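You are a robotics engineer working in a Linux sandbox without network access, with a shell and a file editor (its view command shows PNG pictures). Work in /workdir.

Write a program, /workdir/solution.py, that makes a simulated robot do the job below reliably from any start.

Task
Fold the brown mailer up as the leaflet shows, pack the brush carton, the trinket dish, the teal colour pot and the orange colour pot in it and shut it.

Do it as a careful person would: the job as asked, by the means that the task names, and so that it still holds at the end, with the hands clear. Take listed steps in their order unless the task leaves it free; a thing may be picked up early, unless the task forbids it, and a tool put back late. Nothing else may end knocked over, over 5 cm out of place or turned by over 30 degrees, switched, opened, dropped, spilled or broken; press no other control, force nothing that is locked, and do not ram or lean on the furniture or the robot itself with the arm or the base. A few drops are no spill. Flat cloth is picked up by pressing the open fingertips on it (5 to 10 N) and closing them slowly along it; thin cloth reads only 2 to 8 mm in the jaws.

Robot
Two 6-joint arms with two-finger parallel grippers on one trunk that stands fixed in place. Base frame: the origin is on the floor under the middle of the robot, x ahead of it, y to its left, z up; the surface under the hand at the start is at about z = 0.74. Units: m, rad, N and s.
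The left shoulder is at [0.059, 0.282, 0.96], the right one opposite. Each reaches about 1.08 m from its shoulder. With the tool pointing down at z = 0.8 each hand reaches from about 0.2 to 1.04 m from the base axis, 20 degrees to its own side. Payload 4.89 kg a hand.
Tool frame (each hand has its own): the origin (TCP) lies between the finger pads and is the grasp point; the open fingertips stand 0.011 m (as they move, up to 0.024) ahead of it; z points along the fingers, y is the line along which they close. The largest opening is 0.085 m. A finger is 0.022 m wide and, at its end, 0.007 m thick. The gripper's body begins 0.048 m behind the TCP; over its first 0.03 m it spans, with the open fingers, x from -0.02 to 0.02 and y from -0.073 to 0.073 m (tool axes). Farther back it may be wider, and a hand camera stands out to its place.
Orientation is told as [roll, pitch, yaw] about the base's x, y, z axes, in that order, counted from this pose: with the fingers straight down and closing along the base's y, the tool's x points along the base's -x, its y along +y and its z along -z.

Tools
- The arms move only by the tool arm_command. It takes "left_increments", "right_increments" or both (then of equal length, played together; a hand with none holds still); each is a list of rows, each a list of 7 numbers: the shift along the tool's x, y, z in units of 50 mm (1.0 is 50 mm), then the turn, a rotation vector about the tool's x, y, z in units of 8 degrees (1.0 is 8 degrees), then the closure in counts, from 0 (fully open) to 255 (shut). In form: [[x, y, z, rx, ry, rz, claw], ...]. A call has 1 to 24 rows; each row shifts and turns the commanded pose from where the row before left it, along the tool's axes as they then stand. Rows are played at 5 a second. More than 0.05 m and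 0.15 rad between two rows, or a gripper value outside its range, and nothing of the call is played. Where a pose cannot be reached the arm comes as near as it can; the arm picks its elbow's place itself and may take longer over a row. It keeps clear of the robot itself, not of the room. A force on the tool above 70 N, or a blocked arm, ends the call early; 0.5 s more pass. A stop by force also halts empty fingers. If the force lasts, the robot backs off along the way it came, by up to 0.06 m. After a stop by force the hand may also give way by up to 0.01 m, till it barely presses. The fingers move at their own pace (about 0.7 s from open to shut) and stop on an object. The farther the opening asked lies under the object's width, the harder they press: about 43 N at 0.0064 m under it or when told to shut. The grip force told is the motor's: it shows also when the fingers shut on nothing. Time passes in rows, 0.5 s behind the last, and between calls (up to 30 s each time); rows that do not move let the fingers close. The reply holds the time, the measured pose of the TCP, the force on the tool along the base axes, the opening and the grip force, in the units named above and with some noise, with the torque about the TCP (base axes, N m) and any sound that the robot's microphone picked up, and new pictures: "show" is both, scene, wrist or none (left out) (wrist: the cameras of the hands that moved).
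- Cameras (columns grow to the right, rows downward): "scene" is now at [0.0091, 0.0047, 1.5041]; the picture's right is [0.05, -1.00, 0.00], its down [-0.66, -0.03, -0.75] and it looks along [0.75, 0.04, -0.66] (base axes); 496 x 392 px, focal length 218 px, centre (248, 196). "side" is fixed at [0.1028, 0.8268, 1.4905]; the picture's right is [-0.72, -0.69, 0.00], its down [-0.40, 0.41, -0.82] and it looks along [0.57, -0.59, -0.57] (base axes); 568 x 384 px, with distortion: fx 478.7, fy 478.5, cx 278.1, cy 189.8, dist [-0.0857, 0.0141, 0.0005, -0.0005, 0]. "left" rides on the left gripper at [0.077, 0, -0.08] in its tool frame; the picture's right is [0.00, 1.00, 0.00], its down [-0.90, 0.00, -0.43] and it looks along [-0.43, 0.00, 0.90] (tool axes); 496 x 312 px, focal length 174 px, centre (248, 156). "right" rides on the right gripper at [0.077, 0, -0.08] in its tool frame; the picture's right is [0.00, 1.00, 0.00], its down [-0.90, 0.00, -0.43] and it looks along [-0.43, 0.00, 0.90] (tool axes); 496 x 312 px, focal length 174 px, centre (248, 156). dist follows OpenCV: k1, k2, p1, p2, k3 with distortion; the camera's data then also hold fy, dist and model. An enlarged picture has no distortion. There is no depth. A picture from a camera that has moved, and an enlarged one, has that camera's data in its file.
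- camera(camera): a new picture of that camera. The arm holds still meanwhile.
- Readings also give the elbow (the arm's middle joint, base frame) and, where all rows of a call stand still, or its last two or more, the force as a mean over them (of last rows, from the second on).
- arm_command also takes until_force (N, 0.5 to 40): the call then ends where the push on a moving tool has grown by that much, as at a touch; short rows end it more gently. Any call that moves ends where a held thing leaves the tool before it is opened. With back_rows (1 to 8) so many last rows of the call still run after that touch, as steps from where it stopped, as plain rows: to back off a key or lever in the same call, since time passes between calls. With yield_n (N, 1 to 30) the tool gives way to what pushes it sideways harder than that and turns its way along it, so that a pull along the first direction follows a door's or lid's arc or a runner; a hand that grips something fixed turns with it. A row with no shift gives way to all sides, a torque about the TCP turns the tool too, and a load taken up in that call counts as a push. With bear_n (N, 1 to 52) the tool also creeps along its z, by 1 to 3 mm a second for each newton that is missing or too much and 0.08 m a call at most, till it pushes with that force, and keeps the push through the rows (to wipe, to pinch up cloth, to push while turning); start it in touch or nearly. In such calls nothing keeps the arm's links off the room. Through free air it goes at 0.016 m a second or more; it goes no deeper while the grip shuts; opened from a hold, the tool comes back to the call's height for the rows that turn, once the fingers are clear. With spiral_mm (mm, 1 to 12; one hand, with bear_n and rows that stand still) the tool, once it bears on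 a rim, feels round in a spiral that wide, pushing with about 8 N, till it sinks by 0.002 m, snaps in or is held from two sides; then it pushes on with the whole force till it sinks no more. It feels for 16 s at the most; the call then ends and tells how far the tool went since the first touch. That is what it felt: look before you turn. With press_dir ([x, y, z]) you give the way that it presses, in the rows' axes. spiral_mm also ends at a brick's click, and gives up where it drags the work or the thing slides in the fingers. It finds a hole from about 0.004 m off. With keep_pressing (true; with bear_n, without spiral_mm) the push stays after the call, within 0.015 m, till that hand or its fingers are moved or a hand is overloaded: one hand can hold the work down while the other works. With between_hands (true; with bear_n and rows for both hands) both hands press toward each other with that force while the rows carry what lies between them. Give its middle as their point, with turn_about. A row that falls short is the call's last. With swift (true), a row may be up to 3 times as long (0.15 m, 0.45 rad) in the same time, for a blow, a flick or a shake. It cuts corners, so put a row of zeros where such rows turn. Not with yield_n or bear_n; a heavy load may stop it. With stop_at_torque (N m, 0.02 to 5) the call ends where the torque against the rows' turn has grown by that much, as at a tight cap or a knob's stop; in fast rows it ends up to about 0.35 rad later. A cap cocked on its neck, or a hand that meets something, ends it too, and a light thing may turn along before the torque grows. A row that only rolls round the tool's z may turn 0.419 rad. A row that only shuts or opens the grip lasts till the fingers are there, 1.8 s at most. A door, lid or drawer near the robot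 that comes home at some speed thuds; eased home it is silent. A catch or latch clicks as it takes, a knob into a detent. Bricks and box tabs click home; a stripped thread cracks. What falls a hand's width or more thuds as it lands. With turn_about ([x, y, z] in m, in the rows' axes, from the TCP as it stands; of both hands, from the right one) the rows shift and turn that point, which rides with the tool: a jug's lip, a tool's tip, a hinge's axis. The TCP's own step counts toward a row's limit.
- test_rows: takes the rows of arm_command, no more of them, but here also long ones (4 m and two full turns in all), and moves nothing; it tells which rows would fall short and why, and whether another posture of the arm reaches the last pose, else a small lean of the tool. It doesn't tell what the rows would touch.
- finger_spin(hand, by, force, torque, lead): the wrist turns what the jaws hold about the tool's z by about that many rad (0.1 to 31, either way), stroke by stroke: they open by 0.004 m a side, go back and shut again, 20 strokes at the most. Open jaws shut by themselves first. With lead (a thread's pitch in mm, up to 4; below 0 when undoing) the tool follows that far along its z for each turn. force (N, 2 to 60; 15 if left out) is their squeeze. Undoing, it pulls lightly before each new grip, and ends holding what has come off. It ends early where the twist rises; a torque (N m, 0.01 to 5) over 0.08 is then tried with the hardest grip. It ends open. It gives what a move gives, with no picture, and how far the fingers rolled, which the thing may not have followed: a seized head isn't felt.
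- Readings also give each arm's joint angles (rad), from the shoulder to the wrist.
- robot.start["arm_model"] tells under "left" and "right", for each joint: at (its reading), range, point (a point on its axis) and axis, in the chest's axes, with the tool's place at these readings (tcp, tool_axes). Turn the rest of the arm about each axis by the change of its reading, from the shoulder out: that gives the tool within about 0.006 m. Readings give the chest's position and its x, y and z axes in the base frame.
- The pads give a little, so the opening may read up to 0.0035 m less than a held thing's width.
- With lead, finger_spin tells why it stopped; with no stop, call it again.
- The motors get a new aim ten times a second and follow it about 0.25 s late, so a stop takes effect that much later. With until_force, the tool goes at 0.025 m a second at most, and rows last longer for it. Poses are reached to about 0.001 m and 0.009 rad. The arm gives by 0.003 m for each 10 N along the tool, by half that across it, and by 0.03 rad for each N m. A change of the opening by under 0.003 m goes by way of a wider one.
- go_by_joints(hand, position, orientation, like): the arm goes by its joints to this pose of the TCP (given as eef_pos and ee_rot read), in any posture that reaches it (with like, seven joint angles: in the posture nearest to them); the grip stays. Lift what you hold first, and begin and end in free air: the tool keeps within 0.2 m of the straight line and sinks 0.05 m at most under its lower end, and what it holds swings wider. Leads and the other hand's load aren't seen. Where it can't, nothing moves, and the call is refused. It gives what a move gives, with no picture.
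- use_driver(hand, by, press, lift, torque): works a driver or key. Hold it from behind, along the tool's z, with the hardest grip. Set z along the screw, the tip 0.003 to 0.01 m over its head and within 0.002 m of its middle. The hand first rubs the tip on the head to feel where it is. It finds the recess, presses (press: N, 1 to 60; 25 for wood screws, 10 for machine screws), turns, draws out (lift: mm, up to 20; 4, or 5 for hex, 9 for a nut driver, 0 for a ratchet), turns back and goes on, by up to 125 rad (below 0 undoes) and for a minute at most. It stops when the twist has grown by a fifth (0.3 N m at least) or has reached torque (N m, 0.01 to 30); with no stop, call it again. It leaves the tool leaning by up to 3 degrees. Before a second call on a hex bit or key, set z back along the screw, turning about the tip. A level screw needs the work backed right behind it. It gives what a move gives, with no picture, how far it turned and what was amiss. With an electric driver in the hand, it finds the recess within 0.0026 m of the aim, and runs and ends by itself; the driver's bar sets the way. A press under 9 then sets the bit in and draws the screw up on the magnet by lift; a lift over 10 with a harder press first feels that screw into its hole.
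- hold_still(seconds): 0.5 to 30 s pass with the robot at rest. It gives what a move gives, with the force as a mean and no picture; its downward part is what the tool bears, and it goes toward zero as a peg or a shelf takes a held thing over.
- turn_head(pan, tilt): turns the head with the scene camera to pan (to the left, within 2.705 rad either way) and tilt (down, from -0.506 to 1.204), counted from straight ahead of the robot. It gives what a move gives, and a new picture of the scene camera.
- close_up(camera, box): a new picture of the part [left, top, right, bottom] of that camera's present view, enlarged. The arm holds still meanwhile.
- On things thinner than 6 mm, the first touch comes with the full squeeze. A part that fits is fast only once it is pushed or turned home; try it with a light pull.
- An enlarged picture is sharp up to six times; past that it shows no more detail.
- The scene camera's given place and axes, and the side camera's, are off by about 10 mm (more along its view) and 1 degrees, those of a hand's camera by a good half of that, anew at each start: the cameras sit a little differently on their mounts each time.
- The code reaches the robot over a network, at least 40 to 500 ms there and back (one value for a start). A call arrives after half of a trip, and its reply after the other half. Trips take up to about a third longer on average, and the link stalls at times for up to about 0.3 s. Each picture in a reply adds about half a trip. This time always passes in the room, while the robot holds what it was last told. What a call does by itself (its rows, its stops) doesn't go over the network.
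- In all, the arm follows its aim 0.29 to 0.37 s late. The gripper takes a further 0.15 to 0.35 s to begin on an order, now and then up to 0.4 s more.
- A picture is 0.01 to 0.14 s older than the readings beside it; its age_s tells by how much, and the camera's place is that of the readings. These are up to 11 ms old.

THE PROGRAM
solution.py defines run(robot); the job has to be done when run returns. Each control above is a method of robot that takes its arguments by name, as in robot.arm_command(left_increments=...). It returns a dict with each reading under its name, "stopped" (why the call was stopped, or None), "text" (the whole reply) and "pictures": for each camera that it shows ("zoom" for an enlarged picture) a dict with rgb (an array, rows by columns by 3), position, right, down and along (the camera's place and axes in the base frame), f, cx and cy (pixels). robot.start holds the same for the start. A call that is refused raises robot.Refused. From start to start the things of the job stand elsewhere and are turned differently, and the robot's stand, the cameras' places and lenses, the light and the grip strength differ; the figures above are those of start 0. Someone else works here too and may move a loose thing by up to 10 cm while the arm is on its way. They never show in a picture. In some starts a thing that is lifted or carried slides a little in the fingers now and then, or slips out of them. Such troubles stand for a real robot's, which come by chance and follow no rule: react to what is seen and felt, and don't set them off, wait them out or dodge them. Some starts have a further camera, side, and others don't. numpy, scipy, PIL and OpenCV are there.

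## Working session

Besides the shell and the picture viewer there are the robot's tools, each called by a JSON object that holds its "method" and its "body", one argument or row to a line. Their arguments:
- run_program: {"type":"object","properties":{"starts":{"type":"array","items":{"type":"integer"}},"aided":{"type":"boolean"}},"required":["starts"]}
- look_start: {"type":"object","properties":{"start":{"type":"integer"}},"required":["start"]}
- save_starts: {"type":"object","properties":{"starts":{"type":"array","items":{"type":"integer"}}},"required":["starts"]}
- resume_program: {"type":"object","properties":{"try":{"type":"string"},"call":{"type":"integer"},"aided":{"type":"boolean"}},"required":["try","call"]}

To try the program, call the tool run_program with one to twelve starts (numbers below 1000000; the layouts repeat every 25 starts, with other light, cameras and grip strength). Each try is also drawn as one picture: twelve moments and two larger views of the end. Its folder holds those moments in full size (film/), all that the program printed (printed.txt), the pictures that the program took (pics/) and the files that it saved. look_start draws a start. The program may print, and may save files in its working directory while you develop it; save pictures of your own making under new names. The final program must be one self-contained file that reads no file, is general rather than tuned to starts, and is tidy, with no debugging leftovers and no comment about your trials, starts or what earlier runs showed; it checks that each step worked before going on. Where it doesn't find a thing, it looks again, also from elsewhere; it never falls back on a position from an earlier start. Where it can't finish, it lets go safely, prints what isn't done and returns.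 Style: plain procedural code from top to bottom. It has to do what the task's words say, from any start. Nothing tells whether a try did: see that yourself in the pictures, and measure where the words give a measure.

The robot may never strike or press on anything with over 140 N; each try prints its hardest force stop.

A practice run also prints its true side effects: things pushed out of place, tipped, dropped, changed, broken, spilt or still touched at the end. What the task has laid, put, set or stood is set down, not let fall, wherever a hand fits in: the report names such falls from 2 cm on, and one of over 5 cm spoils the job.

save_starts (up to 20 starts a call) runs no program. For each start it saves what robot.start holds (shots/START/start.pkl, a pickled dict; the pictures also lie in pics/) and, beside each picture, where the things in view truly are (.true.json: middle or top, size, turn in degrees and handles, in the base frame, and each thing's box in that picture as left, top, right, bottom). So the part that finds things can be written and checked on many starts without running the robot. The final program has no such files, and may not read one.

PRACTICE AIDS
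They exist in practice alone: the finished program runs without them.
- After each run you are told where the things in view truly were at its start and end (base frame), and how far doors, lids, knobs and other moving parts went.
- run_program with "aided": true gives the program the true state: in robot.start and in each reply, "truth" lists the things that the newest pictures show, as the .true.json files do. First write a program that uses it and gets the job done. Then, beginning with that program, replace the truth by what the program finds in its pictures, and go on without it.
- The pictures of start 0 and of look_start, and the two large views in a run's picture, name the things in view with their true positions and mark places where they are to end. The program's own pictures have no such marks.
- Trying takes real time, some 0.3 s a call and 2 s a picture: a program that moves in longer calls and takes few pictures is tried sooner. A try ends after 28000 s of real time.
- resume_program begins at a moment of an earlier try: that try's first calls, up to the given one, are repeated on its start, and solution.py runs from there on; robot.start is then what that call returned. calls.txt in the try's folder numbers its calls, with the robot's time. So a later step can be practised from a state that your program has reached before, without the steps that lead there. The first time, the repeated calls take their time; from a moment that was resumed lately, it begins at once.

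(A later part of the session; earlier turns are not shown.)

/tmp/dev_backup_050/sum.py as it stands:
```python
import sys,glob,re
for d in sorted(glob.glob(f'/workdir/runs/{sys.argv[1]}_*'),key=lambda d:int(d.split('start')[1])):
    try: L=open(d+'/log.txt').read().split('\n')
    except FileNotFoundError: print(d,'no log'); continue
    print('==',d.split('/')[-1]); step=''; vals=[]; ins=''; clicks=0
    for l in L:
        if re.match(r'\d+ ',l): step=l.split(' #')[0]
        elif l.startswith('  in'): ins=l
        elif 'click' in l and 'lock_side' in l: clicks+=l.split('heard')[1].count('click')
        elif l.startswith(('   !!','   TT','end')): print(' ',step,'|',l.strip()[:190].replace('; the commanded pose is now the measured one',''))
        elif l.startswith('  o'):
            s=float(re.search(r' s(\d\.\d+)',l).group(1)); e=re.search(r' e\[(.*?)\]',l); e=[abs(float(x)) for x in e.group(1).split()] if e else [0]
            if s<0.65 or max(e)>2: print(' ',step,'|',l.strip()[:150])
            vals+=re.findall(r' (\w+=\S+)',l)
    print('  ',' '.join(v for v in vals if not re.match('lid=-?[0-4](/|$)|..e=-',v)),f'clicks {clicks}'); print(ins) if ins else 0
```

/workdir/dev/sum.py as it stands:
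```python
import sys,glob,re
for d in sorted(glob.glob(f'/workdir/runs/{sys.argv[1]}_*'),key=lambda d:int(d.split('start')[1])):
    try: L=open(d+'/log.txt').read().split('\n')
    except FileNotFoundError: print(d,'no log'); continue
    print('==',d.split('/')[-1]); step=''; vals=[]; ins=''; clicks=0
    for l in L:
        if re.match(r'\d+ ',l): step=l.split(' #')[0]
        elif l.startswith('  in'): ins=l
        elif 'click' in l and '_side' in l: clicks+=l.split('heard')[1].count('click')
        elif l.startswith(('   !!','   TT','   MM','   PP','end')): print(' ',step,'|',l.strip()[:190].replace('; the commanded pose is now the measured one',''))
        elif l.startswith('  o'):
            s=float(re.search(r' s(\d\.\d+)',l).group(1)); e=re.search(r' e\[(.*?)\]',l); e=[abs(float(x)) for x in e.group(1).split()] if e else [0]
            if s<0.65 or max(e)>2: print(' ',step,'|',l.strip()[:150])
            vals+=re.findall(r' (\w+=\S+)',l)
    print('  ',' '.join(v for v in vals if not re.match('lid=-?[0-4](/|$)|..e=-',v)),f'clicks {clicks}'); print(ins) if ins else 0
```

{"method": "run_program", "body": {
  "starts": [11,12,13,14,15,16,17,6],
  "aided": true
}}

```text
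start 11: the program ran to its end; ended at 1005 s after 625 calls; force stops 0; side effects: kit box on the floor; kit teal on the floor; kit brushes on the floor; picture: runs/061_start11/film.png
truly, at the start (base frame, m): brown mailer middle [0.8, 0.021, 0.741], turned 144.0 degrees; brush carton middle [0.977, 0.278, 0.749], turned -171.0 degrees; brown mailer inside top [0.797, 0.018, 0.742], turned 144.0 degrees; trinket dish middle [0.871, 0.229, 0.75], turned -143.0 degrees; colour pot middle [0.865, -0.387, 0.75], turned 134.0 degrees; colour pot middle [0.893, -0.287, 0.75], turned -119.0 degrees; brown mailer tuck flap middle [0.656, -0.176, 0.741], turned to -0.0 degrees (shut 90.0, open 0.0); brown mailer right lid wing middle [0.619, -0.053, 0.741], turned to 0.0 degrees (shut 90.0, open 0.0); brown mailer lid middle [0.703, -0.112, 0.741], turned to -0.0 degrees (shut 90.0, open 0.0); letter a block middle [0.73, 0.605, 0.76], turned -94.0 degrees; brown mailer left lid wing middle [0.785, -0.174, 0.741], turned to 0.0 degrees (shut 90.0, open 0.0); letter h block middle [0.73, 0.555, 0.76], turned -87.0 degrees; letter e block middle [0.73, 0.505, 0.76], turned -93.0 degrees; brown mailer right back ear middle [0.661, 0.022, 0.741], turned to 0.0 degrees (shut 90.0, open 0.0)
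truly, at the end (base frame, m): brown mailer middle [0.611, -0.191, 0.001], turned -93.0 degrees; brush carton middle [0.322, -0.067, 0.009], turned 19.0 degrees; brown mailer inside top [0.615, -0.191, 0.002], turned -93.0 degrees; trinket dish middle [0.469, -0.284, 0.01], turned 63.0 degrees; colour pot middle [0.031, -0.242, 0.01], turned 160.0 degrees; colour pot middle [0.651, -0.122, 0.02], turned 6.0 degrees; letter d block middle [0.73, 0.455, 0.76], turned 94.0 degrees; letter e block middle [0.73, 0.505, 0.76], turned -93.0 degrees; pouring collar middle [0.74, -0.5, 0.746], turned -90.0 degrees; letter h block middle [0.73, 0.555, 0.76], turned -87.0 degrees; plaster cup model middle [0.735, -0.595, 0.766], turned -90.0 degrees; letter a block middle [0.73, 0.605, 0.76], turned -94.0 degrees; letter a block middle [0.79, 0.455, 0.76], turned -85.0 degrees; letter m block middle [0.79, 0.505, 0.76], turned -92.0 degrees; type tray middle [0.76, 0.555, 0.745], turned -90.0 degrees; letter k block middle [0.79, 0.555, 0.76], turned -86.0 degrees
truly, parts that move: brown mailer tuck flap turns from 90 (shut) to 0 (open) degrees: -0 at the start, -0 to 116.4 on the way, 9.6 at the end; brown mailer right lid wing turns from 90 (shut) to 0 (open) degrees: 0 at the start, -0.4 to 165.7 on the way, 95.7 at the end; brown mailer lid turns from 90 (shut) to 0 (open) degrees: -0 at the start, -9.6 to 26.3 on the way, -8.2 at the end; brown mailer left lid wing turns from 90 (shut) to 0 (open) degrees: 0 at the start, 0 to 168.5 on the way, 97.2 at the end; brown mailer right back ear turns from 90 (shut) to 0 (open) degrees: 0 at the start, -46.7 to 163.5 on the way, 89.5 at the end; brown mailer back wall turns from 90 (shut) to 0 (open) degrees: -0 at the start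, -0 to 157 on the way, 88.9 at the end; brown mailer right outer wall turns from 90 (shut) to 0 (open) degrees: -0 at the start, -0 to 91.1 on the way, 89.5 at the end; brown mailer right wall top turns from 90 (shut) to 0 (open) degrees: -0 at the start, -0 to 101.2 on the way, 87.7 at the end
shut_lid: the mailer cannot be made out
shut_lid: the mailer cannot be made out
shut_lid: the mailer cannot be made out
TROUBLE the mailer cannot be made out

start 12: the program ran to its end; ended at 882 s after 539 calls; force stops 0; side effects: none; picture: runs/061_start12/film.png
truly, at the start (base frame, m): brown mailer middle [0.74, -0.017, 0.741], turned -81.0 degrees; brush carton middle [0.691, 0.246, 0.749], turned -24.0 degrees; brown mailer inside top [0.744, -0.017, 0.742], turned -81.0 degrees; trinket dish middle [1.0, 0.278, 0.75], turned -88.0 degrees; colour pot middle [0.975, -0.193, 0.75], turned -106.0 degrees; colour pot middle [0.88, -0.215, 0.75], turned 148.0 degrees; pouring collar middle [0.69, -0.45, 0.746], turned -90.0 degrees; mould key middle [0.785, -0.423, 0.748], turned -90.0 degrees; brown mailer left inner wall middle [0.714, 0.157, 0.741], turned to 0.0 degrees (shut 90.0, open 0.0); brown mailer left wall top middle [0.719, 0.128, 0.741], turned to 0.0 degrees (shut 90.0, open 0.0); brown mailer right inner wall middle [0.766, -0.191, 0.741], turned to 0.0 degrees (shut 90.0, open 0.0); mould key middle [0.84, -0.418, 0.748], turned -90.0 degrees; plaster cup model middle [0.685, -0.545, 0.766], turned -90.0 degrees; brown mailer left outer wall middle [0.723, 0.099, 0.741], turned to -0.0 degrees (shut 90.0, open 0.0); brown mailer right front ear middle [0.676, -0.141, 0.741], turned to -0.0 degrees (shut 90.0, open 0.0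); brown mailer right wall top middle [0.762, -0.163, 0.741], turned to 0.0 degrees (shut 90.0, open 0.0)
truly, at the end (base frame, m): brown mailer middle [0.664, -0.001, 0.741], turned -89.0 degrees; brush carton middle [0.696, 0.021, 0.751], turned -90.0 degrees; brown mailer inside top [0.668, -0.001, 0.742], turned -89.0 degrees; trinket dish middle [0.65, 0.02, 0.752], turned -88.0 degrees; colour pot middle [0.689, -0.047, 0.752], turned -104.0 degrees; colour pot middle [0.646, -0.05, 0.752], turned 151.0 degrees; letter d block middle [0.68, 0.505, 0.76], turned 94.0 degrees; pouring collar middle [0.69, -0.45, 0.746], turned -90.0 degrees; letter e block middle [0.68, 0.555, 0.76], turned -93.0 degrees; plaster cup model middle [0.685, -0.545, 0.766], turned -90.0 degrees; letter a block middle [0.74, 0.505, 0.76], turned -85.0 degrees; letter h block middle [0.68, 0.605, 0.76], turned -87.0 degrees; letter m block middle [0.74, 0.555, 0.76], turned -92.0 degrees; type tray middle [0.71, 0.605, 0.745], turned -90.0 degrees; letter a block middle [0.68, 0.655, 0.76], turned -94.0 degrees; foot ring middle [0.69, -0.63, 0.745], turned -90.0 degrees
truly, parts that move: brown mailer left inner wall turns from 90 (shut) to 0 (open) degrees: 0 at the start, 0 to 105.1 on the way, 91 at the end; brown mailer left wall top turns from 90 (shut) to 0 (open) degrees: 0 at the start, 0 to 95.1 on the way, 88.2 at the end; brown mailer right inner wall turns from 90 (shut) to 0 (open) degrees: 0 at the start, 0 to 98.5 on the way, 90.5 at the end; brown mailer left outer wall turns from 90 (shut) to 0 (open) degrees: -0 at the start, -0.2 to 91.6 on the way, 89.5 at the end; brown mailer right front ear turns from 90 (shut) to 0 (open) degrees: -0 at the start, -44.6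 to 163.8 on the way, 89.5 at the end; brown mailer right wall top turns from 90 (shut) to 0 (open) degrees: 0 at the start, 0 to 94.4 on the way, 88.7 at the end; brown mailer front wall turns from 90 (shut) to 0 (open) degrees: 0 at the start, 0 to 156.9 on the way, 85.8 at the end; brown mailer back wall turns from 90 (shut) to 0 (open) degrees: -0 at the start, -0.2 to 157.3 on the way, 85.2 at the end
The mailer is folded, packed and shut.

start 13: the program ran to its end; ended at 851 s after 573 calls; force stops 0; side effects: none; picture: runs/061_start13/film.png
truly, at the start (base frame, m): brown mailer middle [0.889, -0.032, 0.741], turned 69.0 degrees; brush carton middle [0.787, 0.274, 0.749], turned 131.0 degrees; brown mailer inside top [0.885, -0.031, 0.742], turned 69.0 degrees; trinket dish middle [0.914, 0.277, 0.75], turned 149.0 degrees; colour pot middle [0.807, -0.336, 0.75], turned 6.0 degrees; colour pot middle [0.818, -0.268, 0.75], turned 56.0 degrees; brown mailer tuck flap middle [0.661, 0.054, 0.741], turned to -0.0 degrees (shut 90.0, open 0.0); brown mailer right lid wing middle [0.769, 0.123, 0.741], turned to 0.0 degrees (shut 90.0, open 0.0); brown mailer lid middle [0.735, 0.026, 0.741], turned to -0.0 degrees (shut 90.0, open 0.0); brown mailer left lid wing middle [0.696, -0.069, 0.741], turned to 0.0 degrees (shut 90.0, open 0.0); pouring collar middle [0.69, -0.45, 0.746], turned -90.0 degrees; brown mailer left back ear middle [0.773, -0.109, 0.741], turned to 0.0 degrees (shut 90.0, open 0.0); brown mailer left inner wall middle [0.826, -0.197, 0.741], turned to 0.0 degrees (shut 90.0, open 0.0); mould key middle [0.785, -0.423, 0.748], turned -90.0 degrees; brown mailer left wall top middle [0.837, -0.17, 0.741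], turned to 0.0 degrees (shut 90.0, open 0.0); brown mailer right back ear middle [0.853, 0.102, 0.741], turned to 0.0 degrees (shut 90.0, open 0.0)
truly, at the end (base frame, m): brown mailer middle [0.663, -0.002, 0.741], turned -90.0 degrees; brush carton middle [0.697, 0.017, 0.751], turned 90.0 degrees; brown mailer inside top [0.667, -0.002, 0.742], turned -90.0 degrees; trinket dish middle [0.65, 0.016, 0.752], turned 148.0 degrees; colour pot middle [0.686, -0.052, 0.752], turned -25.0 degrees; colour pot middle [0.643, -0.052, 0.752], turned 56.0 degrees; letter d block middle [0.68, 0.505, 0.76], turned 94.0 degrees; pouring collar middle [0.69, -0.45, 0.746], turned -90.0 degrees; plaster cup model middle [0.685, -0.545, 0.766], turned -90.0 degrees; letter e block middle [0.68, 0.555, 0.76], turned -93.0 degrees; letter h block middle [0.68, 0.605, 0.76], turned -87.0 degrees; letter a block middle [0.74, 0.505, 0.76], turned -85.0 degrees; letter m block middle [0.74, 0.555, 0.76], turned -92.0 degrees; foot ring middle [0.69, -0.63, 0.745], turned -90.0 degrees; type tray middle [0.71, 0.605, 0.745], turned -90.0 degrees; letter a block middle [0.68, 0.655, 0.76], turned -94.0 degrees
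truly, parts that move: brown mailer tuck flap turns from 90 (shut) to 0 (open) degrees: -0 at the start, -0 to 104.4 on the way, 85.7 at the end; brown mailer right lid wing turns from 90 (shut) to 0 (open) degrees: 0 at the start, 0 to 162.2 on the way, 93.1 at the end; brown mailer lid turns from 90 (shut) to 0 (open) degrees: -0 at the start, -8.6 to 92.6 on the way, 92.6 at the end; brown mailer left lid wing turns from 90 (shut) to 0 (open) degrees: 0 at the start, -0.4 to 163.3 on the way, 93.7 at the end; brown mailer left back ear turns from 90 (shut) to 0 (open) degrees: 0 at the start, -36.7 to 163.2 on the way, 89.5 at the end; brown mailer left inner wall turns from 90 (shut) to 0 (open) degrees: 0 at the start, 0 to 95.9 on the way, 92 at the end; brown mailer left wall top turns from 90 (shut) to 0 (open) degrees: 0 at the start, 0 to 97.7 on the way, 87.2 at the end; brown mailer right back ear turns from 90 (shut) to 0 (open) degrees: 0 at the start, -36.7 to 164.1 on the way, 89.5 at the end
The mailer is folded, packed and shut.

start 14: the program ran to its end; ended at 821 s after 571 calls; force stops 0; side effects: none; picture: runs/061_start14/film.png
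truly, at the start (base frame, m): brown mailer middle [0.78, 0.056, 0.741], turned -125.0 degrees; brush carton middle [0.736, 0.318, 0.749], turned -109.0 degrees; brown mailer inside top [0.783, 0.054, 0.742], turned -125.0 degrees; trinket dish middle [0.903, 0.287, 0.75], turned 160.0 degrees; colour pot middle [0.731, -0.207, 0.75], turned -135.0 degrees; colour pot middle [0.925, -0.235, 0.75], turned 27.0 degrees; brown mailer right inner wall middle [0.677, -0.087, 0.741], turned to 0.0 degrees (shut 90.0, open 0.0); letter d block middle [0.68, 0.555, 0.76], turned 94.0 degrees; brown mailer right wall top middle [0.694, -0.064, 0.741], turned to 0.0 degrees (shut 90.0, open 0.0); brown mailer left front ear middle [0.779, 0.195, 0.741], turned to -0.0 degrees (shut 90.0, open 0.0); brown mailer right outer wall middle [0.711, -0.04, 0.741], turned to 0.0 degrees (shut 90.0, open 0.0); brown mailer front wall middle [0.712, 0.104, 0.741], turned to 0.0 degrees (shut 90.0, open 0.0); brown mailer right front ear middle [0.648, 0.011, 0.741], turned to -0.0 degrees (shut 90.0, open 0.0); letter a block middle [0.74, 0.555, 0.76], turned -85.0 degrees; pouring collar middle [0.69, -0.4, 0.746], turned -90.0 degrees; letter e block middle [0.68, 0.605, 0.76], turned -93.0 degrees
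truly, at the end (base frame, m): brown mailer middle [0.622, -0.194, 0.741], turned -179.0 degrees; brush carton middle [0.654, -0.234, 0.751], turned 1.0 degrees; brown mailer inside top [0.622, -0.198, 0.742], turned -179.0 degrees; trinket dish middle [0.638, -0.193, 0.752], turned 73.0 degrees; colour pot middle [0.574, -0.232, 0.752], turned 136.0 degrees; colour pot middle [0.574, -0.195, 0.752], turned -62.0 degrees; brown mailer tuck flap middle [0.622, -0.213, 0.921], turned to 30.8 degrees (shut 90.0, open 0.0); brown mailer right lid wing middle [0.542, -0.221, 0.847], turned to 94.5 degrees (shut 90.0, open 0.0); brown mailer lid middle [0.623, -0.239, 0.849], turned to 9.2 degrees (shut 90.0, open 0.0); plaster cup model middle [0.685, -0.495, 0.766], turned -90.0 degrees; brown mailer right back ear middle [0.534, -0.227, 0.766], turned to 89.5 degrees (shut 90.0, open 0.0); brown mailer right wall top middle [0.533, -0.196, 0.795], turned to 87.6 degrees (shut 90.0, open 0.0); pouring collar middle [0.69, -0.4, 0.746], turned -90.0 degrees; brown mailer back wall middle [0.623, -0.25, 0.768], turned to 91.4 degrees (shut 90.0, open 0.0); letter d block middle [0.68, 0.555, 0.76], turned 94.0 degrees; brown mailer right outer wall middle [0.531, -0.196, 0.768], turned to 89.5 degrees (shut 90.0, open 0.0)
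truly, parts that move: brown mailer right inner wall turns from 90 (shut) to 0 (open) degrees: 0 at the start, 0 to 95.2 on the way, 91.7 at the end; brown mailer right wall top turns from 90 (shut) to 0 (open) degrees: 0 at the start, 0 to 99.5 on the way, 87.6 at the end; brown mailer left front ear turns from 90 (shut) to 0 (open) degrees: -0 at the start, -46.6 to 164.8 on the way, 89.5 at the end; brown mailer right outer wall turns from 90 (shut) to 0 (open) degrees: 0 at the start, 0 to 91.1 on the way, 89.5 at the end; brown mailer front wall turns from 90 (shut) to 0 (open) degrees: 0 at the start, 0 to 157.3 on the way, 85.9 at the end; brown mailer right front ear turns from 90 (shut) to 0 (open) degrees: -0 at the start, -46.6 to 165.1 on the way, 89.5 at the end; brown mailer back wall turns from 90 (shut) to 0 (open) degrees: -0 at the start, -0 to 155.5 on the way, 91.4 at the end; brown mailer right back ear turns from 90 (shut) to 0 (open) degrees: 0 at the start, -40.6 to 164.6 on the way, 89.5 at the end
pack: what the hand held has slipped out
shut_lid: the mailer cannot be made out
shut_lid: the mailer cannot be made out
TROUBLE the mailer cannot be made out

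start 15: the program ran to its end; ended at 1136 s after 590 calls; force stops 0; side effects: none; picture: runs/061_start15/film.png
truly, at the start (base frame, m): brown mailer middle [0.729, -0.059, 0.741], turned -64.0 degrees; brush carton middle [0.679, 0.327, 0.749], turned 105.0 degrees; brown mailer inside top [0.732, -0.057, 0.742], turned -64.0 degrees; trinket dish middle [0.867, 0.157, 0.75], turned -127.0 degrees; colour pot middle [0.88, -0.356, 0.75], turned 83.0 degrees; colour pot middle [0.701, -0.344, 0.75], turned 170.0 degrees; brown mailer left inner wall middle [0.651, 0.099, 0.741], turned to 0.0 degrees (shut 90.0, open 0.0); brown mailer left wall top middle [0.663, 0.073, 0.741], turned to 0.0 degrees (shut 90.0, open 0.0); brown mailer left outer wall middle [0.677, 0.047, 0.741], turned to 0.0 degrees (shut 90.0, open 0.0); letter d block middle [0.68, 0.455, 0.76], turned 94.0 degrees; brown mailer left back ear middle [0.752, 0.078, 0.741], turned to 0.0 degrees (shut 90.0, open 0.0); brown mailer left front ear middle [0.606, 0.006, 0.741], turned to -0.0 degrees (shut 90.0, open 0.0); brown mailer right front ear middle [0.706, -0.196, 0.741], turned to -0.0 degrees (shut 90.0, open 0.0); letter a block middle [0.74, 0.455, 0.76], turned -85.0 degrees; pouring collar middle [0.69, -0.5, 0.746], turned -90.0 degrees; letter e block middle [0.68, 0.505, 0.76], turned -93.0 degrees
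truly, at the end (base frame, m): brown mailer middle [0.666, -0.04, 0.741], turned -92.0 degrees; brush carton middle [0.695, -0.021, 0.751], turned 90.0 degrees; brown mailer inside top [0.67, -0.04, 0.742], turned -92.0 degrees; trinket dish middle [0.648, -0.016, 0.752], turned -130.0 degrees; colour pot middle [0.679, -0.088, 0.752], turned 81.0 degrees; colour pot middle [0.642, -0.084, 0.752], turned 171.0 degrees; brown mailer right lid wing middle [0.677, -0.121, 0.832], turned to 96.5 degrees (shut 90.0, open 0.0); brown mailer left lid wing middle [0.683, 0.039, 0.832], turned to 97.3 degrees (shut 90.0, open 0.0); brown mailer right wall top middle [0.662, -0.129, 0.795], turned to 86.9 degrees (shut 90.0, open 0.0); brown mailer left wall top middle [0.669, 0.049, 0.795], turned to 87.0 degrees (shut 90.0, open 0.0); brown mailer left front ear middle [0.635, 0.05, 0.769], turned to 89.8 degrees (shut 90.0, open 0.0); brown mailer right outer wall middle [0.662, -0.131, 0.768], turned to 89.5 degrees (shut 90.0, open 0.0); brown mailer right front ear middle [0.628, -0.127, 0.769], turned to 89.8 degrees (shut 90.0, open 0.0); brown mailer left outer wall middle [0.67, 0.051, 0.768], turned to 89.5 degrees (shut 90.0, open 0.0); brown mailer right inner wall middle [0.663, -0.126, 0.769], turned to 92.3 degrees (shut 90.0, open 0.0); brown mailer left inner wall middle [0.669, 0.046, 0.769], turned to 92.2 degrees (shut 90.0, open 0.0)
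truly, parts that move: brown mailer left inner wall turns from 90 (shut) to 0 (open) degrees: 0 at the start, 0 to 106.6 on the way, 92.2 at the end; brown mailer left wall top turns from 90 (shut) to 0 (open) degrees: 0 at the start, 0 to 100.6 on the way, 87 at the end; brown mailer left outer wall turns from 90 (shut) to 0 (open) degrees: 0 at the start, -0.2 to 91.3 on the way, 89.5 at the end; brown mailer left back ear turns from 90 (shut) to 0 (open) degrees: 0 at the start, -41.9 to 163.7 on the way, 89.8 at the end; brown mailer left front ear turns from 90 (shut) to 0 (open) degrees: -0 at the start, -45.8 to 164.6 on the way, 89.8 at the end; brown mailer right front ear turns from 90 (shut) to 0 (open) degrees: -0 at the start, -45.8 to 163 on the way, 89.8 at the end; brown mailer back wall turns from 90 (shut) to 0 (open) degrees: -0 at the start, -0.1 to 155.8 on the way, 83.7 at the end; brown mailer front wall turns from 90 (shut) to 0 (open) degrees: -0 at the start, -0 to 157 on the way, 83.7 at the end
shut_lid: the tuck flap has not gone in
shut_lid: the lid stands half shut
shut_lid: the lid stands half shut
TROUBLE the lid stands half shut

start 16: the program ran to its end; ended at 808 s after 523 calls; force stops 0; side effects: none; picture: runs/061_start16/film.png
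truly, at the start (base frame, m): brown mailer middle [0.704, -0.083, 0.741], turned -89.0 degrees; brush carton middle [0.694, 0.261, 0.749], turned -156.0 degrees; brown mailer inside top [0.708, -0.083, 0.742], turned -89.0 degrees; trinket dish middle [0.912, 0.156, 0.75], turned 25.0 degrees; colour pot middle [0.976, -0.249, 0.75], turned -16.0 degrees; colour pot middle [0.851, -0.302, 0.75], turned 145.0 degrees; letter d block middle [0.68, 0.405, 0.76], turned 94.0 degrees; letter a block middle [0.74, 0.405, 0.76], turned -85.0 degrees; letter e block middle [0.68, 0.455, 0.76], turned -93.0 degrees; brown mailer left inner wall middle [0.701, 0.093, 0.741], turned to 0.0 degrees (shut 90.0, open 0.0); brass thumb nut middle [0.83, 0.315, 0.746], turned -90.0 degrees; letter m block middle [0.74, 0.455, 0.76], turned -92.0 degrees; brown mailer left wall top middle [0.701, 0.064, 0.741], turned to 0.0 degrees (shut 90.0, open 0.0); letter h block middle [0.68, 0.505, 0.76], turned -87.0 degrees; brown mailer left front ear middle [0.62, 0.028, 0.741], turned to -0.0 degrees (shut 90.0, open 0.0); brown mailer left outer wall middle [0.702, 0.035, 0.741], turned to -0.0 degrees (shut 90.0, open 0.0)
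truly, at the end (base frame, m): brown mailer middle [0.663, -0.038, 0.741], turned -89.0 degrees; brown mailer inside top [0.667, -0.038, 0.742], turned -89.0 degrees; trinket dish middle [0.65, -0.02, 0.752], turned 25.0 degrees; colour pot middle [0.684, -0.088, 0.752], turned -13.0 degrees; colour pot middle [0.643, -0.087, 0.752], turned 146.0 degrees; letter e block middle [0.68, 0.455, 0.76], turned -93.0 degrees; letter d block middle [0.68, 0.405, 0.76], turned 94.0 degrees; letter h block middle [0.68, 0.505, 0.76], turned -87.0 degrees; letter a block middle [0.68, 0.555, 0.76], turned -94.0 degrees; pouring collar middle [0.69, -0.55, 0.746], turned -90.0 degrees; type tray middle [0.71, 0.505, 0.745], turned -90.0 degrees; letter m block middle [0.74, 0.455, 0.76], turned -92.0 degrees; letter a block middle [0.74, 0.405, 0.76], turned -85.0 degrees; letter k block middle [0.74, 0.505, 0.76], turned -86.0 degrees; letter d block middle [0.74, 0.555, 0.76], turned 87.0 degrees; plaster cup model middle [0.685, -0.645, 0.766], turned -90.0 degrees
truly, parts that move: brown mailer left inner wall turns from 90 (shut) to 0 (open) degrees: 0 at the start, 0 to 97.3 on the way, 90.4 at the end; brown mailer left wall top turns from 90 (shut) to 0 (open) degrees: 0 at the start, 0 to 96.5 on the way, 88.8 at the end; brown mailer left front ear turns from 90 (shut) to 0 (open) degrees: -0 at the start, -46.9 to 164.1 on the way, 89.5 at the end; brown mailer left outer wall turns from 90 (shut) to 0 (open) degrees: -0 at the start, -0.2 to 91.7 on the way, 89.5 at the end; brown mailer front wall turns from 90 (shut) to 0 (open) degrees: 0 at the start, 0 to 157.4 on the way, 86 at the end; brown mailer right front ear turns from 90 (shut) to 0 (open) degrees: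 -0 at the start, -46.9 to 164.3 on the way, 89.5 at the end; brown mailer right outer wall turns from 90 (shut) to 0 (open) degrees: 0 at the start, -0.1 to 91.4 on the way, 89.5 at the end; brown mailer back wall turns from 90 (shut) to 0 (open) degrees: -0 at the start, -0.1 to 155.8 on the way, 85.6 at the end
The mailer is folded, packed and shut.

start 17: the program ran to its end; ended at 1077 s after 672 calls; force stops 0; side effects: none; picture: runs/061_start17/film.png
truly, at the start (base frame, m): brown mailer middle [0.787, -0.038, 0.741], turned -58.0 degrees; brush carton middle [0.737, 0.281, 0.749], turned 47.0 degrees; brown mailer inside top [0.791, -0.036, 0.742], turned -58.0 degrees; trinket dish middle [0.874, 0.232, 0.75], turned 171.0 degrees; colour pot middle [0.821, -0.278, 0.75], turned -50.0 degrees; colour pot middle [0.684, -0.228, 0.75], turned -68.0 degrees; mould key middle [0.785, -0.423, 0.748], turned -90.0 degrees; pouring collar middle [0.69, -0.45, 0.746], turned -90.0 degrees; mould key middle [0.84, -0.418, 0.748], turned -90.0 degrees; brown mailer right front ear middle [0.778, -0.177, 0.741], turned to -0.0 degrees (shut 90.0, open 0.0); plaster cup model middle [0.685, -0.545, 0.766], turned -90.0 degrees; mould key middle [0.895, -0.424, 0.748], turned -90.0 degrees; brown mailer right inner wall middle [0.88, -0.188, 0.741], turned to 0.0 degrees (shut 90.0, open 0.0); brown mailer right wall top middle [0.865, -0.163, 0.741], turned to 0.0 degrees (shut 90.0, open 0.0); brown mailer right outer wall middle [0.849, -0.139, 0.741], turned to 0.0 degrees (shut 90.0, open 0.0); brown mailer front wall middle [0.717, -0.082, 0.741], turned to 0.0 degrees (shut 90.0, open 0.0)
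truly, at the end (base frame, m): brown mailer middle [0.66, 0.003, 0.741], turned -89.0 degrees; brush carton middle [0.695, 0.023, 0.751], turned -89.0 degrees; brown mailer inside top [0.664, 0.003, 0.742], turned -89.0 degrees; trinket dish middle [0.648, 0.021, 0.752], turned -179.0 degrees; colour pot middle [0.687, -0.046, 0.752], turned -64.0 degrees; colour pot middle [0.642, -0.048, 0.752], turned -63.0 degrees; letter d block middle [0.68, 0.505, 0.76], turned 94.0 degrees; pouring collar middle [0.69, -0.45, 0.746], turned -90.0 degrees; plaster cup model middle [0.685, -0.545, 0.766], turned -90.0 degrees; letter e block middle [0.68, 0.555, 0.76], turned -93.0 degrees; letter h block middle [0.68, 0.605, 0.76], turned -87.0 degrees; letter a block middle [0.74, 0.505, 0.76], turned -85.0 degrees; letter m block middle [0.74, 0.555, 0.76], turned -92.0 degrees; type tray middle [0.71, 0.605, 0.745], turned -90.0 degrees; letter a block middle [0.68, 0.655, 0.76], turned -94.0 degrees; foot ring middle [0.69, -0.63, 0.745], turned -90.0 degrees
truly, parts that move: brown mailer right front ear turns from 90 (shut) to 0 (open) degrees: -0 at the start, -47 to 168.9 on the way, 89.5 at the end; brown mailer right inner wall turns from 90 (shut) to 0 (open) degrees: 0 at the start, -0.2 to 105.4 on the way, 90 at the end; brown mailer right wall top turns from 90 (shut) to 0 (open) degrees: 0 at the start, -0.3 to 102.4 on the way, 89.2 at the end; brown mailer right outer wall turns from 90 (shut) to 0 (open) degrees: 0 at the start, -0.2 to 90.6 on the way, 89.5 at the end; brown mailer front wall turns from 90 (shut) to 0 (open) degrees: 0 at the start, 0 to 157.4 on the way, 86 at the end; brown mailer back wall turns from 90 (shut) to 0 (open) degrees: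 -0 at the start, -0.1 to 156.5 on the way, 86 at the end; brown mailer left outer wall turns from 90 (shut) to 0 (open) degrees: -0 at the start, -0.2 to 93.6 on the way, 89.5 at the end; brown mailer left back ear turns from 90 (shut) to 0 (open) degrees: 0 at the start, -45 to 155.7 on the way, 89.5 at the end
fold_side: the left wall does not stay upright
pack: what the hand held has slipped out
The mailer is folded, packed and shut.

start 6: the program ran to its end; ended at 1177 s after 608 calls; force stops 0; side effects: none; picture: runs/061_start6/film.png
truly, at the start (base frame, m): brown mailer middle [0.814, -0.205, 0.741], turned 14.0 degrees; brush carton middle [0.745, 0.205, 0.749], turned 147.0 degrees; brown mailer inside top [0.813, -0.201, 0.742], turned 14.0 degrees; trinket dish middle [0.987, 0.155, 0.75], turned -74.0 degrees; colour pot middle [0.956, -0.345, 0.75], turned 148.0 degrees; colour pot middle [0.767, -0.437, 0.75], turned -58.0 degrees; brown mailer left inner wall middle [0.643, -0.247, 0.741], turned to -0.0 degrees (shut 90.0, open 0.0); brown mailer left wall top middle [0.671, -0.24, 0.741], turned to -0.0 degrees (shut 90.0, open 0.0); brown mailer left front ear middle [0.724, -0.311, 0.741], turned to -0.0 degrees (shut 90.0, open 0.0); brown mailer left outer wall middle [0.699, -0.233, 0.741], turned to -0.0 degrees (shut 90.0, open 0.0); brown mailer left back ear middle [0.685, -0.153, 0.741], turned to 0.0 degrees (shut 90.0, open 0.0); brown mailer tuck flap middle [0.756, 0.032, 0.741], turned to -0.0 degrees (shut 90.0, open 0.0); letter d block middle [0.73, 0.405, 0.76], turned 94.0 degrees; pouring collar middle [0.74, -0.55, 0.746], turned -90.0 degrees; brown mailer front wall middle [0.834, -0.285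, 0.741], turned to 0.0 degrees (shut 90.0, open 0.0); letter a block middle [0.79, 0.405, 0.76], turned -85.0 degrees
truly, at the end (base frame, m): brown mailer middle [0.709, -0.039, 0.741], turned -89.0 degrees; brush carton middle [0.742, -0.017, 0.751], turned 91.0 degrees; brown mailer inside top [0.713, -0.038, 0.742], turned -89.0 degrees; trinket dish middle [0.695, -0.02, 0.752], turned -72.0 degrees; colour pot middle [0.729, -0.087, 0.752], turned 150.0 degrees; colour pot middle [0.688, -0.089, 0.752], turned -58.0 degrees; letter d block middle [0.73, 0.405, 0.76], turned 94.0 degrees; letter e block middle [0.73, 0.455, 0.76], turned -93.0 degrees; letter h block middle [0.73, 0.505, 0.76], turned -87.0 degrees; letter a block middle [0.73, 0.555, 0.76], turned -94.0 degrees; pouring collar middle [0.74, -0.55, 0.746], turned -90.0 degrees; type tray middle [0.76, 0.505, 0.745], turned -90.0 degrees; letter m block middle [0.79, 0.455, 0.76], turned -92.0 degrees; letter a block middle [0.79, 0.405, 0.76], turned -85.0 degrees; letter k block middle [0.79, 0.505, 0.76], turned -86.0 degrees; letter d block middle [0.79, 0.555, 0.76], turned 87.0 degrees
truly, parts that move: brown mailer left inner wall turns from 90 (shut) to 0 (open) degrees: -0 at the start, -0 to 96.2 on the way, 91.7 at the end; brown mailer left wall top turns from 90 (shut) to 0 (open) degrees: -0 at the start, -0 to 102.1 on the way, 87.5 at the end; brown mailer left front ear turns from 90 (shut) to 0 (open) degrees: -0 at the start, -49 to 165.8 on the way, 89.5 at the end; brown mailer left outer wall turns from 90 (shut) to 0 (open) degrees: -0 at the start, -0.2 to 90.7 on the way, 89.5 at the end; brown mailer left back ear turns from 90 (shut) to 0 (open) degrees: 0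 at the start, -41.7 to 163.5 on the way, 89.5 at the end; brown mailer tuck flap turns from 90 (shut) to 0 (open) degrees: -0 at the start, -0 to 102.9 on the way, 86.7 at the end; brown mailer front wall turns from 90 (shut) to 0 (open) degrees: 0 at the start, 0 to 157.9 on the way, 86.4 at the end; brown mailer back wall turns from 90 (shut) to 0 (open) degrees: -0 at the start, -0.2 to 155.7 on the way, 86.5 at the end
pack: what the hand held has slipped out
The mailer is folded, packed and shut.
```

```bash
cd /workdir; python3 dev/sum.py 061
```

```text
== 061_start6
  2 make_room | PP park brush carton [744.3 204.5 146.6]
  2 make_room | PP park trinket dish [986.4 153.9   0. ]
  8 fold_side('left',) | !! #319 close_side:1215 stopped in row 10 (left hand): the held thing left the tool
  11 pack('orange pot',) | !! #434 carry:831 stopped in row 9 (right hand): the held thing left the tool
  11 pack('orange pot',) | TT what the hand held has slipped out
  16 shut_lid | !! #588 lower_lid:1390 stopped in row 1 (right hand): the held thing left the tool
  18 step_aside | end 1176.8
   fw=81 bw=0 bw=26/26 bw=94 fw=92 bw=80 fw=84 rbe=88 rfe=90/95 bw=86 fw=80 lbe=92 lfe=90/93 low=0/-0 liw=18 low=90/90 bw=88 row=0/0 riw=17 row=89/90 bw=88 lw=97/98 rw=95/95 lid=78 lid=89 clicks 4
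  in True | bc[20.8 34.6 11. ] td[ 19.1 -13.5  12. ] cp[-48.6  20.4  12. ] cp[-49.6 -21.7  12. ]
== 061_start11
  2 make_room | PP park trinket dish [870.4 227.9   0. ]
  2 make_room | PP park brush carton [976.6 277.4   8.3]
  16 shut_lid | MM #557 trinket dish now at [644. -15. 752.] {'yaw': -144.0, 'tilt': 0, 'foot_top_z': [0.742, 0.762]}
  16 shut_lid | MM #557 colour pot now at [638. -83. 753.] {'yaw': -116.0, 'tilt': 0, 'foot_top_z': [0.742, 0.763]}
  16 shut_lid | !! #557 lower_lid:1390 stopped in row 2 (right hand): the held thing left the tool
  16 shut_lid | MM #567 brush carton now at [ 718. -221.  751.] {'yaw': -4.0, 'tilt': 0, 'foot_top_z': [0.742, 0.76]}
  16 shut_lid | MM #567 trinket dish now at [ 717. -162.  752.] {'yaw': 127.0, 'tilt': 0, 'foot_top_z': [0.742, 0.763]}
  16 shut_lid | MM #567 colour pot now at [ 649. -204.  753.] {'yaw': 48.0, 'tilt': 0, 'foot_top_z': [0.742, 0.763]}
  16 shut_lid | MM #567 colour pot now at [ 649. -158.  753.] {'yaw': 154.0, 'tilt': 0, 'foot_top_z': [0.742, 0.763]}
  16 shut_lid | o54 #576 shut_lid s0.25 [705.3 -31.4   0.3] e[  4.4 154.6  90.3] lid=76/-10 (tf 1)
  16 shut_lid | TT the mailer cannot be made out
  16 shut_lid | MM #579 brush carton now at [322. -67.   9.] {'yaw': 19.0, 'tilt': 180, 'foot_top_z': [0.0, 0.018]}
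  16 shut_lid | MM #579 trinket dish now at [ 469. -284.   10.] {'yaw': 63.0, 'tilt': 179, 'foot_top_z': [0.0, 0.021]}
  16 shut_lid | MM #579 colour pot now at [  79. -246.   18.] {'yaw': -37.0, 'tilt': 16, 'foot_top_z': [0.001, 0.035]}
  16 shut_lid | MM #579 colour pot now at [ 647. -119.   20.] {'yaw': 0.0, 'tilt': 89, 'foot_top_z': [-0.005, 0.045]}
  16 shut_lid | !! #579 withdraw:1451  heard: thud, thud, thud
  16 shut_lid | MM #580 colour pot now at [  31. -242.   10.] {'yaw': 160.0, 'tilt': 0, 'foot_top_z': [0.0, 0.021]}
  16 shut_lid | o55 #593 make_room s0.05 [705.3 -31.4   0.3] e[ 94.3 159.6   3.3]
  16 shut_lid | TT the mailer cannot be made out
  16 shut_lid | o56 #609 make_room s0.05 [705.3 -31.4   0.3] e[ 94.3 159.6   3.3]
  16 shut_lid | TT the mailer cannot be made out
  16 shut_lid | o57 #625 make_room s0.04 [705.3 -31.4   0.3] e[ 94.3 159.6   3.3]
  16 shut_lid | TT the mailer cannot be made out
  16 shut_lid | end 999.0
   fw=83 bw=0 bw=26/25 bw=94 fw=87 bw=84 fw=80 rbe=92 rfe=90/92 bw=85 fw=81 lbe=92 lfe=90/93 low=-0/0 liw=20 low=89/90 bw=86 row=0/0 riw=15 row=90/90 bw=86 lw=96/97 rw=97/96 lid=76/-10 clicks 4
  in True | bc[16.7 31.6 11. ] td[ 16.  -11.4  12. ] cp[-50.2  20.2  12. ] cp[-51.  -19.8  12. ]
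== 061_start12
  2 make_room | PP park brush carton [690.8 245.3 155.5]
  8 fold_side('left',) | !! #260 close_side:1215 stopped in row 10 (left hand): the held thing left the tool
  9 fold_side('right',) | !! #320 close_side:1215 stopped in row 10 (right hand): the held thing left the tool
  16 shut_lid | !! #519 lower_lid:1390 stopped in row 1 (right hand): the held thing left the tool
  18 step_aside | end 881.5
   fw=82 bw=-0 bw=25/25 bw=96 fw=88 bw=86 fw=83 rbe=92 rfe=90/91 bw=86 fw=80 lbe=94 lfe=90/92 low=0/-0 liw=16 low=89/89 bw=85 row=0/0 riw=20 row=90/89 bw=85 lw=93/92 rw=94/94 lid=81 lid=91 clicks 4
  in True | bc[20.1 31.3 11. ] td[ 20.9 -14.7  12. ] cp[-46.7  24.2  12. ] cp[-48.1 -19.8  12. ]
== 061_start13
  2 make_room | PP park brush carton [787.  273.4 131.5]
  8 fold_side('left',) | !! #301 close_side:1215 stopped in row 10 (left hand): the held thing left the tool
  16 shut_lid | !! #553 lower_lid:1390 stopped in row 1 (right hand): the held thing left the tool
  18 step_aside | end 851.0
   fw=83 bw=0 bw=25/25 bw=94 fw=86 bw=83 fw=82 rbe=92 rfe=90/90 bw=85 fw=78 lbe=91 lfe=90/93 low=0/0 liw=15 low=90/90 bw=86 row=-0/0 riw=18 row=90/90 bw=86 lw=94/94 rw=94/93 lid=79 lid=90 clicks 4
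  in True | bc[20.  33.5 11. ] td[ 19.1 -13.5  12. ] cp[-48.   21.4  12. ] cp[-47.9 -21.6  12. ]
== 061_start14
  12 pack('brush carton',) | !! #415 put_in:1308 stopped in row 12 (left hand): the held thing left the tool
  12 pack('brush carton',) | TT what the hand held has slipped out
  16 shut_lid | MM #517 colour pot now at [600. -18. 753.] {'yaw': 28.0, 'tilt': 0, 'foot_top_z': [0.742, 0.763]}
  16 shut_lid | !! #517 lower_lid:1390 stopped in row 2 (right hand): the held thing left the tool
  16 shut_lid | !! #519 lower_lid:1390 stopped in row 2 (right hand): the held thing left the tool
  16 shut_lid | MM #525 trinket dish now at [607.  49. 763.] {'yaw': 158.0, 'tilt': 10, 'foot_top_z': [0.747, 0.78]}
  16 shut_lid | MM #525 colour pot now at [599. -18. 765.] {'yaw': 28.0, 'tilt': 10, 'foot_top_z': [0.751, 0.78]}
  16 shut_lid | !! #526 lower_lid:1392 stopped in row 2 (right hand): the held thing left the tool
  16 shut_lid | MM #529 brush carton now at [ 687. -134.  755.] {'yaw': 0.0, 'tilt': 20, 'foot_top_z': [0.742, 0.769]}
  16 shut_lid | MM #529 trinket dish now at [673. -95. 770.] {'yaw': 71.0, 'tilt': 20, 'foot_top_z': [0.749, 0.792]}
  16 shut_lid | MM #529 colour pot now at [ 608. -130.  758.] {'yaw': 136.0, 'tilt': 20, 'foot_top_z': [0.739, 0.777]}
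  16 shut_lid | MM #529 colour pot now at [609. -96. 770.] {'yaw': -62.0, 'tilt': 20, 'foot_top_z': [0.752, 0.788]}
  16 shut_lid | o52 #538 shut_lid s0.12 [658.5  30.8  -0.1] e[  2.  121.6  89.6] lid=76/-2 (tf 11) (bw 91)
  16 shut_lid | TT the mailer cannot be made out
  16 shut_lid | MM #541 brush carton now at [ 654. -234.  751.] {'yaw': 1.0, 'tilt': 0, 'foot_top_z': [0.742, 0.76]}
  16 shut_lid | MM #541 trinket dish now at [ 638. -193.  752.] {'yaw': 73.0, 'tilt': 0, 'foot_top_z': [0.742, 0.762]}
  16 shut_lid | MM #541 colour pot now at [ 574. -232.  752.] {'yaw': 136.0, 'tilt': 0, 'foot_top_z': [0.742, 0.763]}
  16 shut_lid | MM #541 colour pot now at [ 574. -195.  752.] {'yaw': -62.0, 'tilt': 0, 'foot_top_z': [0.742, 0.763]}
  16 shut_lid | o53 #555 make_room s0.06 [658.5  30.8  -0.1] e[  36.6 -135.2   88.7] (tf 31) (lid 9) (bw 91)
  16 shut_lid | TT the mailer cannot be made out
  16 shut_lid | o54 #571 make_room s0.06 [658.5  30.8  -0.1] e[  36.6 -135.2   88.7] (tf 31) (lid 9) (bw 91)
  16 shut_lid | TT the mailer cannot be made out
  16 shut_lid | end 818.2
   fw=81 bw=0 bw=26/25 bw=94 fw=87 bw=83 fw=81 rbe=93 rfe=90/91 bw=83 fw=80 lbe=92 lfe=90/90 low=0/0 liw=17 low=90/90 bw=86 row=0/0 riw=15 row=90/90 bw=86 lw=95/95 rw=96/95 lid=76/-2 clicks 4
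  in True | bc[60.1 27.  42. ] td[ 18.2 -12.1  12. ] cp[-49.9  21.7  12. ] cp[-48.7 -21.3  12. ]
== 061_start15
  2 make_room | PP park trinket dish [867.4 156.2   0. ]
  11 pack('orange pot',) | MM #372 colour pot now at [ 718. -300.  750.] {'yaw': 168.0, 'tilt': 0, 'foot_top_z': [0.74, 0.761]}
  11 pack('orange pot',) | MM #373 colour pot now at [ 733. -261.  750.] {'yaw': 167.0, 'tilt': 0, 'foot_top_z': [0.74, 0.761]}
  16 shut_lid | !! #509 lower_lid:1390 stopped in row 2 (right hand): the held thing left the tool
  16 shut_lid | TT the tuck flap has not gone in
  16 shut_lid | TT the lid stands half shut
  16 shut_lid | TT the lid stands half shut
  16 shut_lid | TT the lid stands half shut
  16 shut_lid | end 1133.5
   fw=83 bw=-0 bw=26/25 bw=95 fw=86 bw=85 fw=82 rbe=96 rfe=90/91 bw=86 fw=81 lbe=93 lfe=90/92 low=1/0 liw=16 low=89/90 bw=86 row=-0/0 riw=18 row=90/90 bw=86 lw=98/97 rw=97/97 lid=45 lid=38 lid=40 lid=36 clicks 4
  in True | bc[17.8 29.1 11. ] td[ 20.8 -13.9  12. ] cp[-47.2  19.1  12. ] cp[-47.2 -18.9  12. ]
== 061_start16
  8 fold_side('left',) | !! #252 close_side:1215 stopped in row 10 (left hand): the held thing left the tool
  16 shut_lid | !! #503 lower_lid:1390 stopped in row 1 (right hand): the held thing left the tool
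  18 step_aside | end 808.2
   fw=83 bw=0 bw=25/25 bw=95 fw=88 bw=85 fw=81 rbe=94 rfe=90/91 bw=84 fw=82 lbe=91 lfe=90/91 low=0/0 liw=17 low=83/90 bw=85 row=0/1 riw=17 row=90/90 bw=85 lw=97/95 rw=94/94 lid=80 lid=90 clicks 4
  in True | bc[23.1 34.5 11. ] td[ 17.5 -13.5  12. ] cp[-49.8  18.9  12. ] cp[-48.4 -22.1  12. ]
== 061_start17
  2 make_room | PP park brush carton [736.3 280.4  47.5]
  2 make_room | PP park orange pot [ 684.5 -227.9    0. ]
  8 fold_side('left',) | TT the left wall does not stay upright
  8 fold_side('left',) | o35 #347 approach s0.63 [663.4   2.4   0.8] e[0.4 0.  0.1] (fw 86) (liw 64) (lwt 37)
  8 fold_side('left',) | !! #361 close_side:1215 stopped in row 10 (left hand): the held thing left the tool
  10 pack('teal pot',) | !! #463 carry:831 stopped in row 8 (right hand): the held thing left the tool
  10 pack('teal pot',) | TT what the hand held has slipped out
  10 pack('teal pot',) | MM #479 colour pot now at [ 771. -193.  750.] {'yaw': -36.0, 'tilt': 0, 'foot_top_z': [0.74, 0.761]}
  18 step_aside | end 1076.8
   fw=81 bw=-0 bw=26/26 bw=95 fw=89 bw=83 fw=83 rbe=88 rfe=90/94 bw=84 fw=80 lbe=89 lfe=90/96 low=0/-0 liw=15 low=53/53 bw=88 low=53/53 low=90/90 bw=88 row=0/0 riw=20 row=89/90 bw=88 lw=98/97 lid=-5 rw=103/98 lid=-5 lid=-5 lid=76 lid=88 clicks 4
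  in True | bc[20.  33.5 11. ] td[ 18.7 -12.5  12. ] cp[-47.8  24.5  12. ] cp[-49.2 -18.5  12. ]
```

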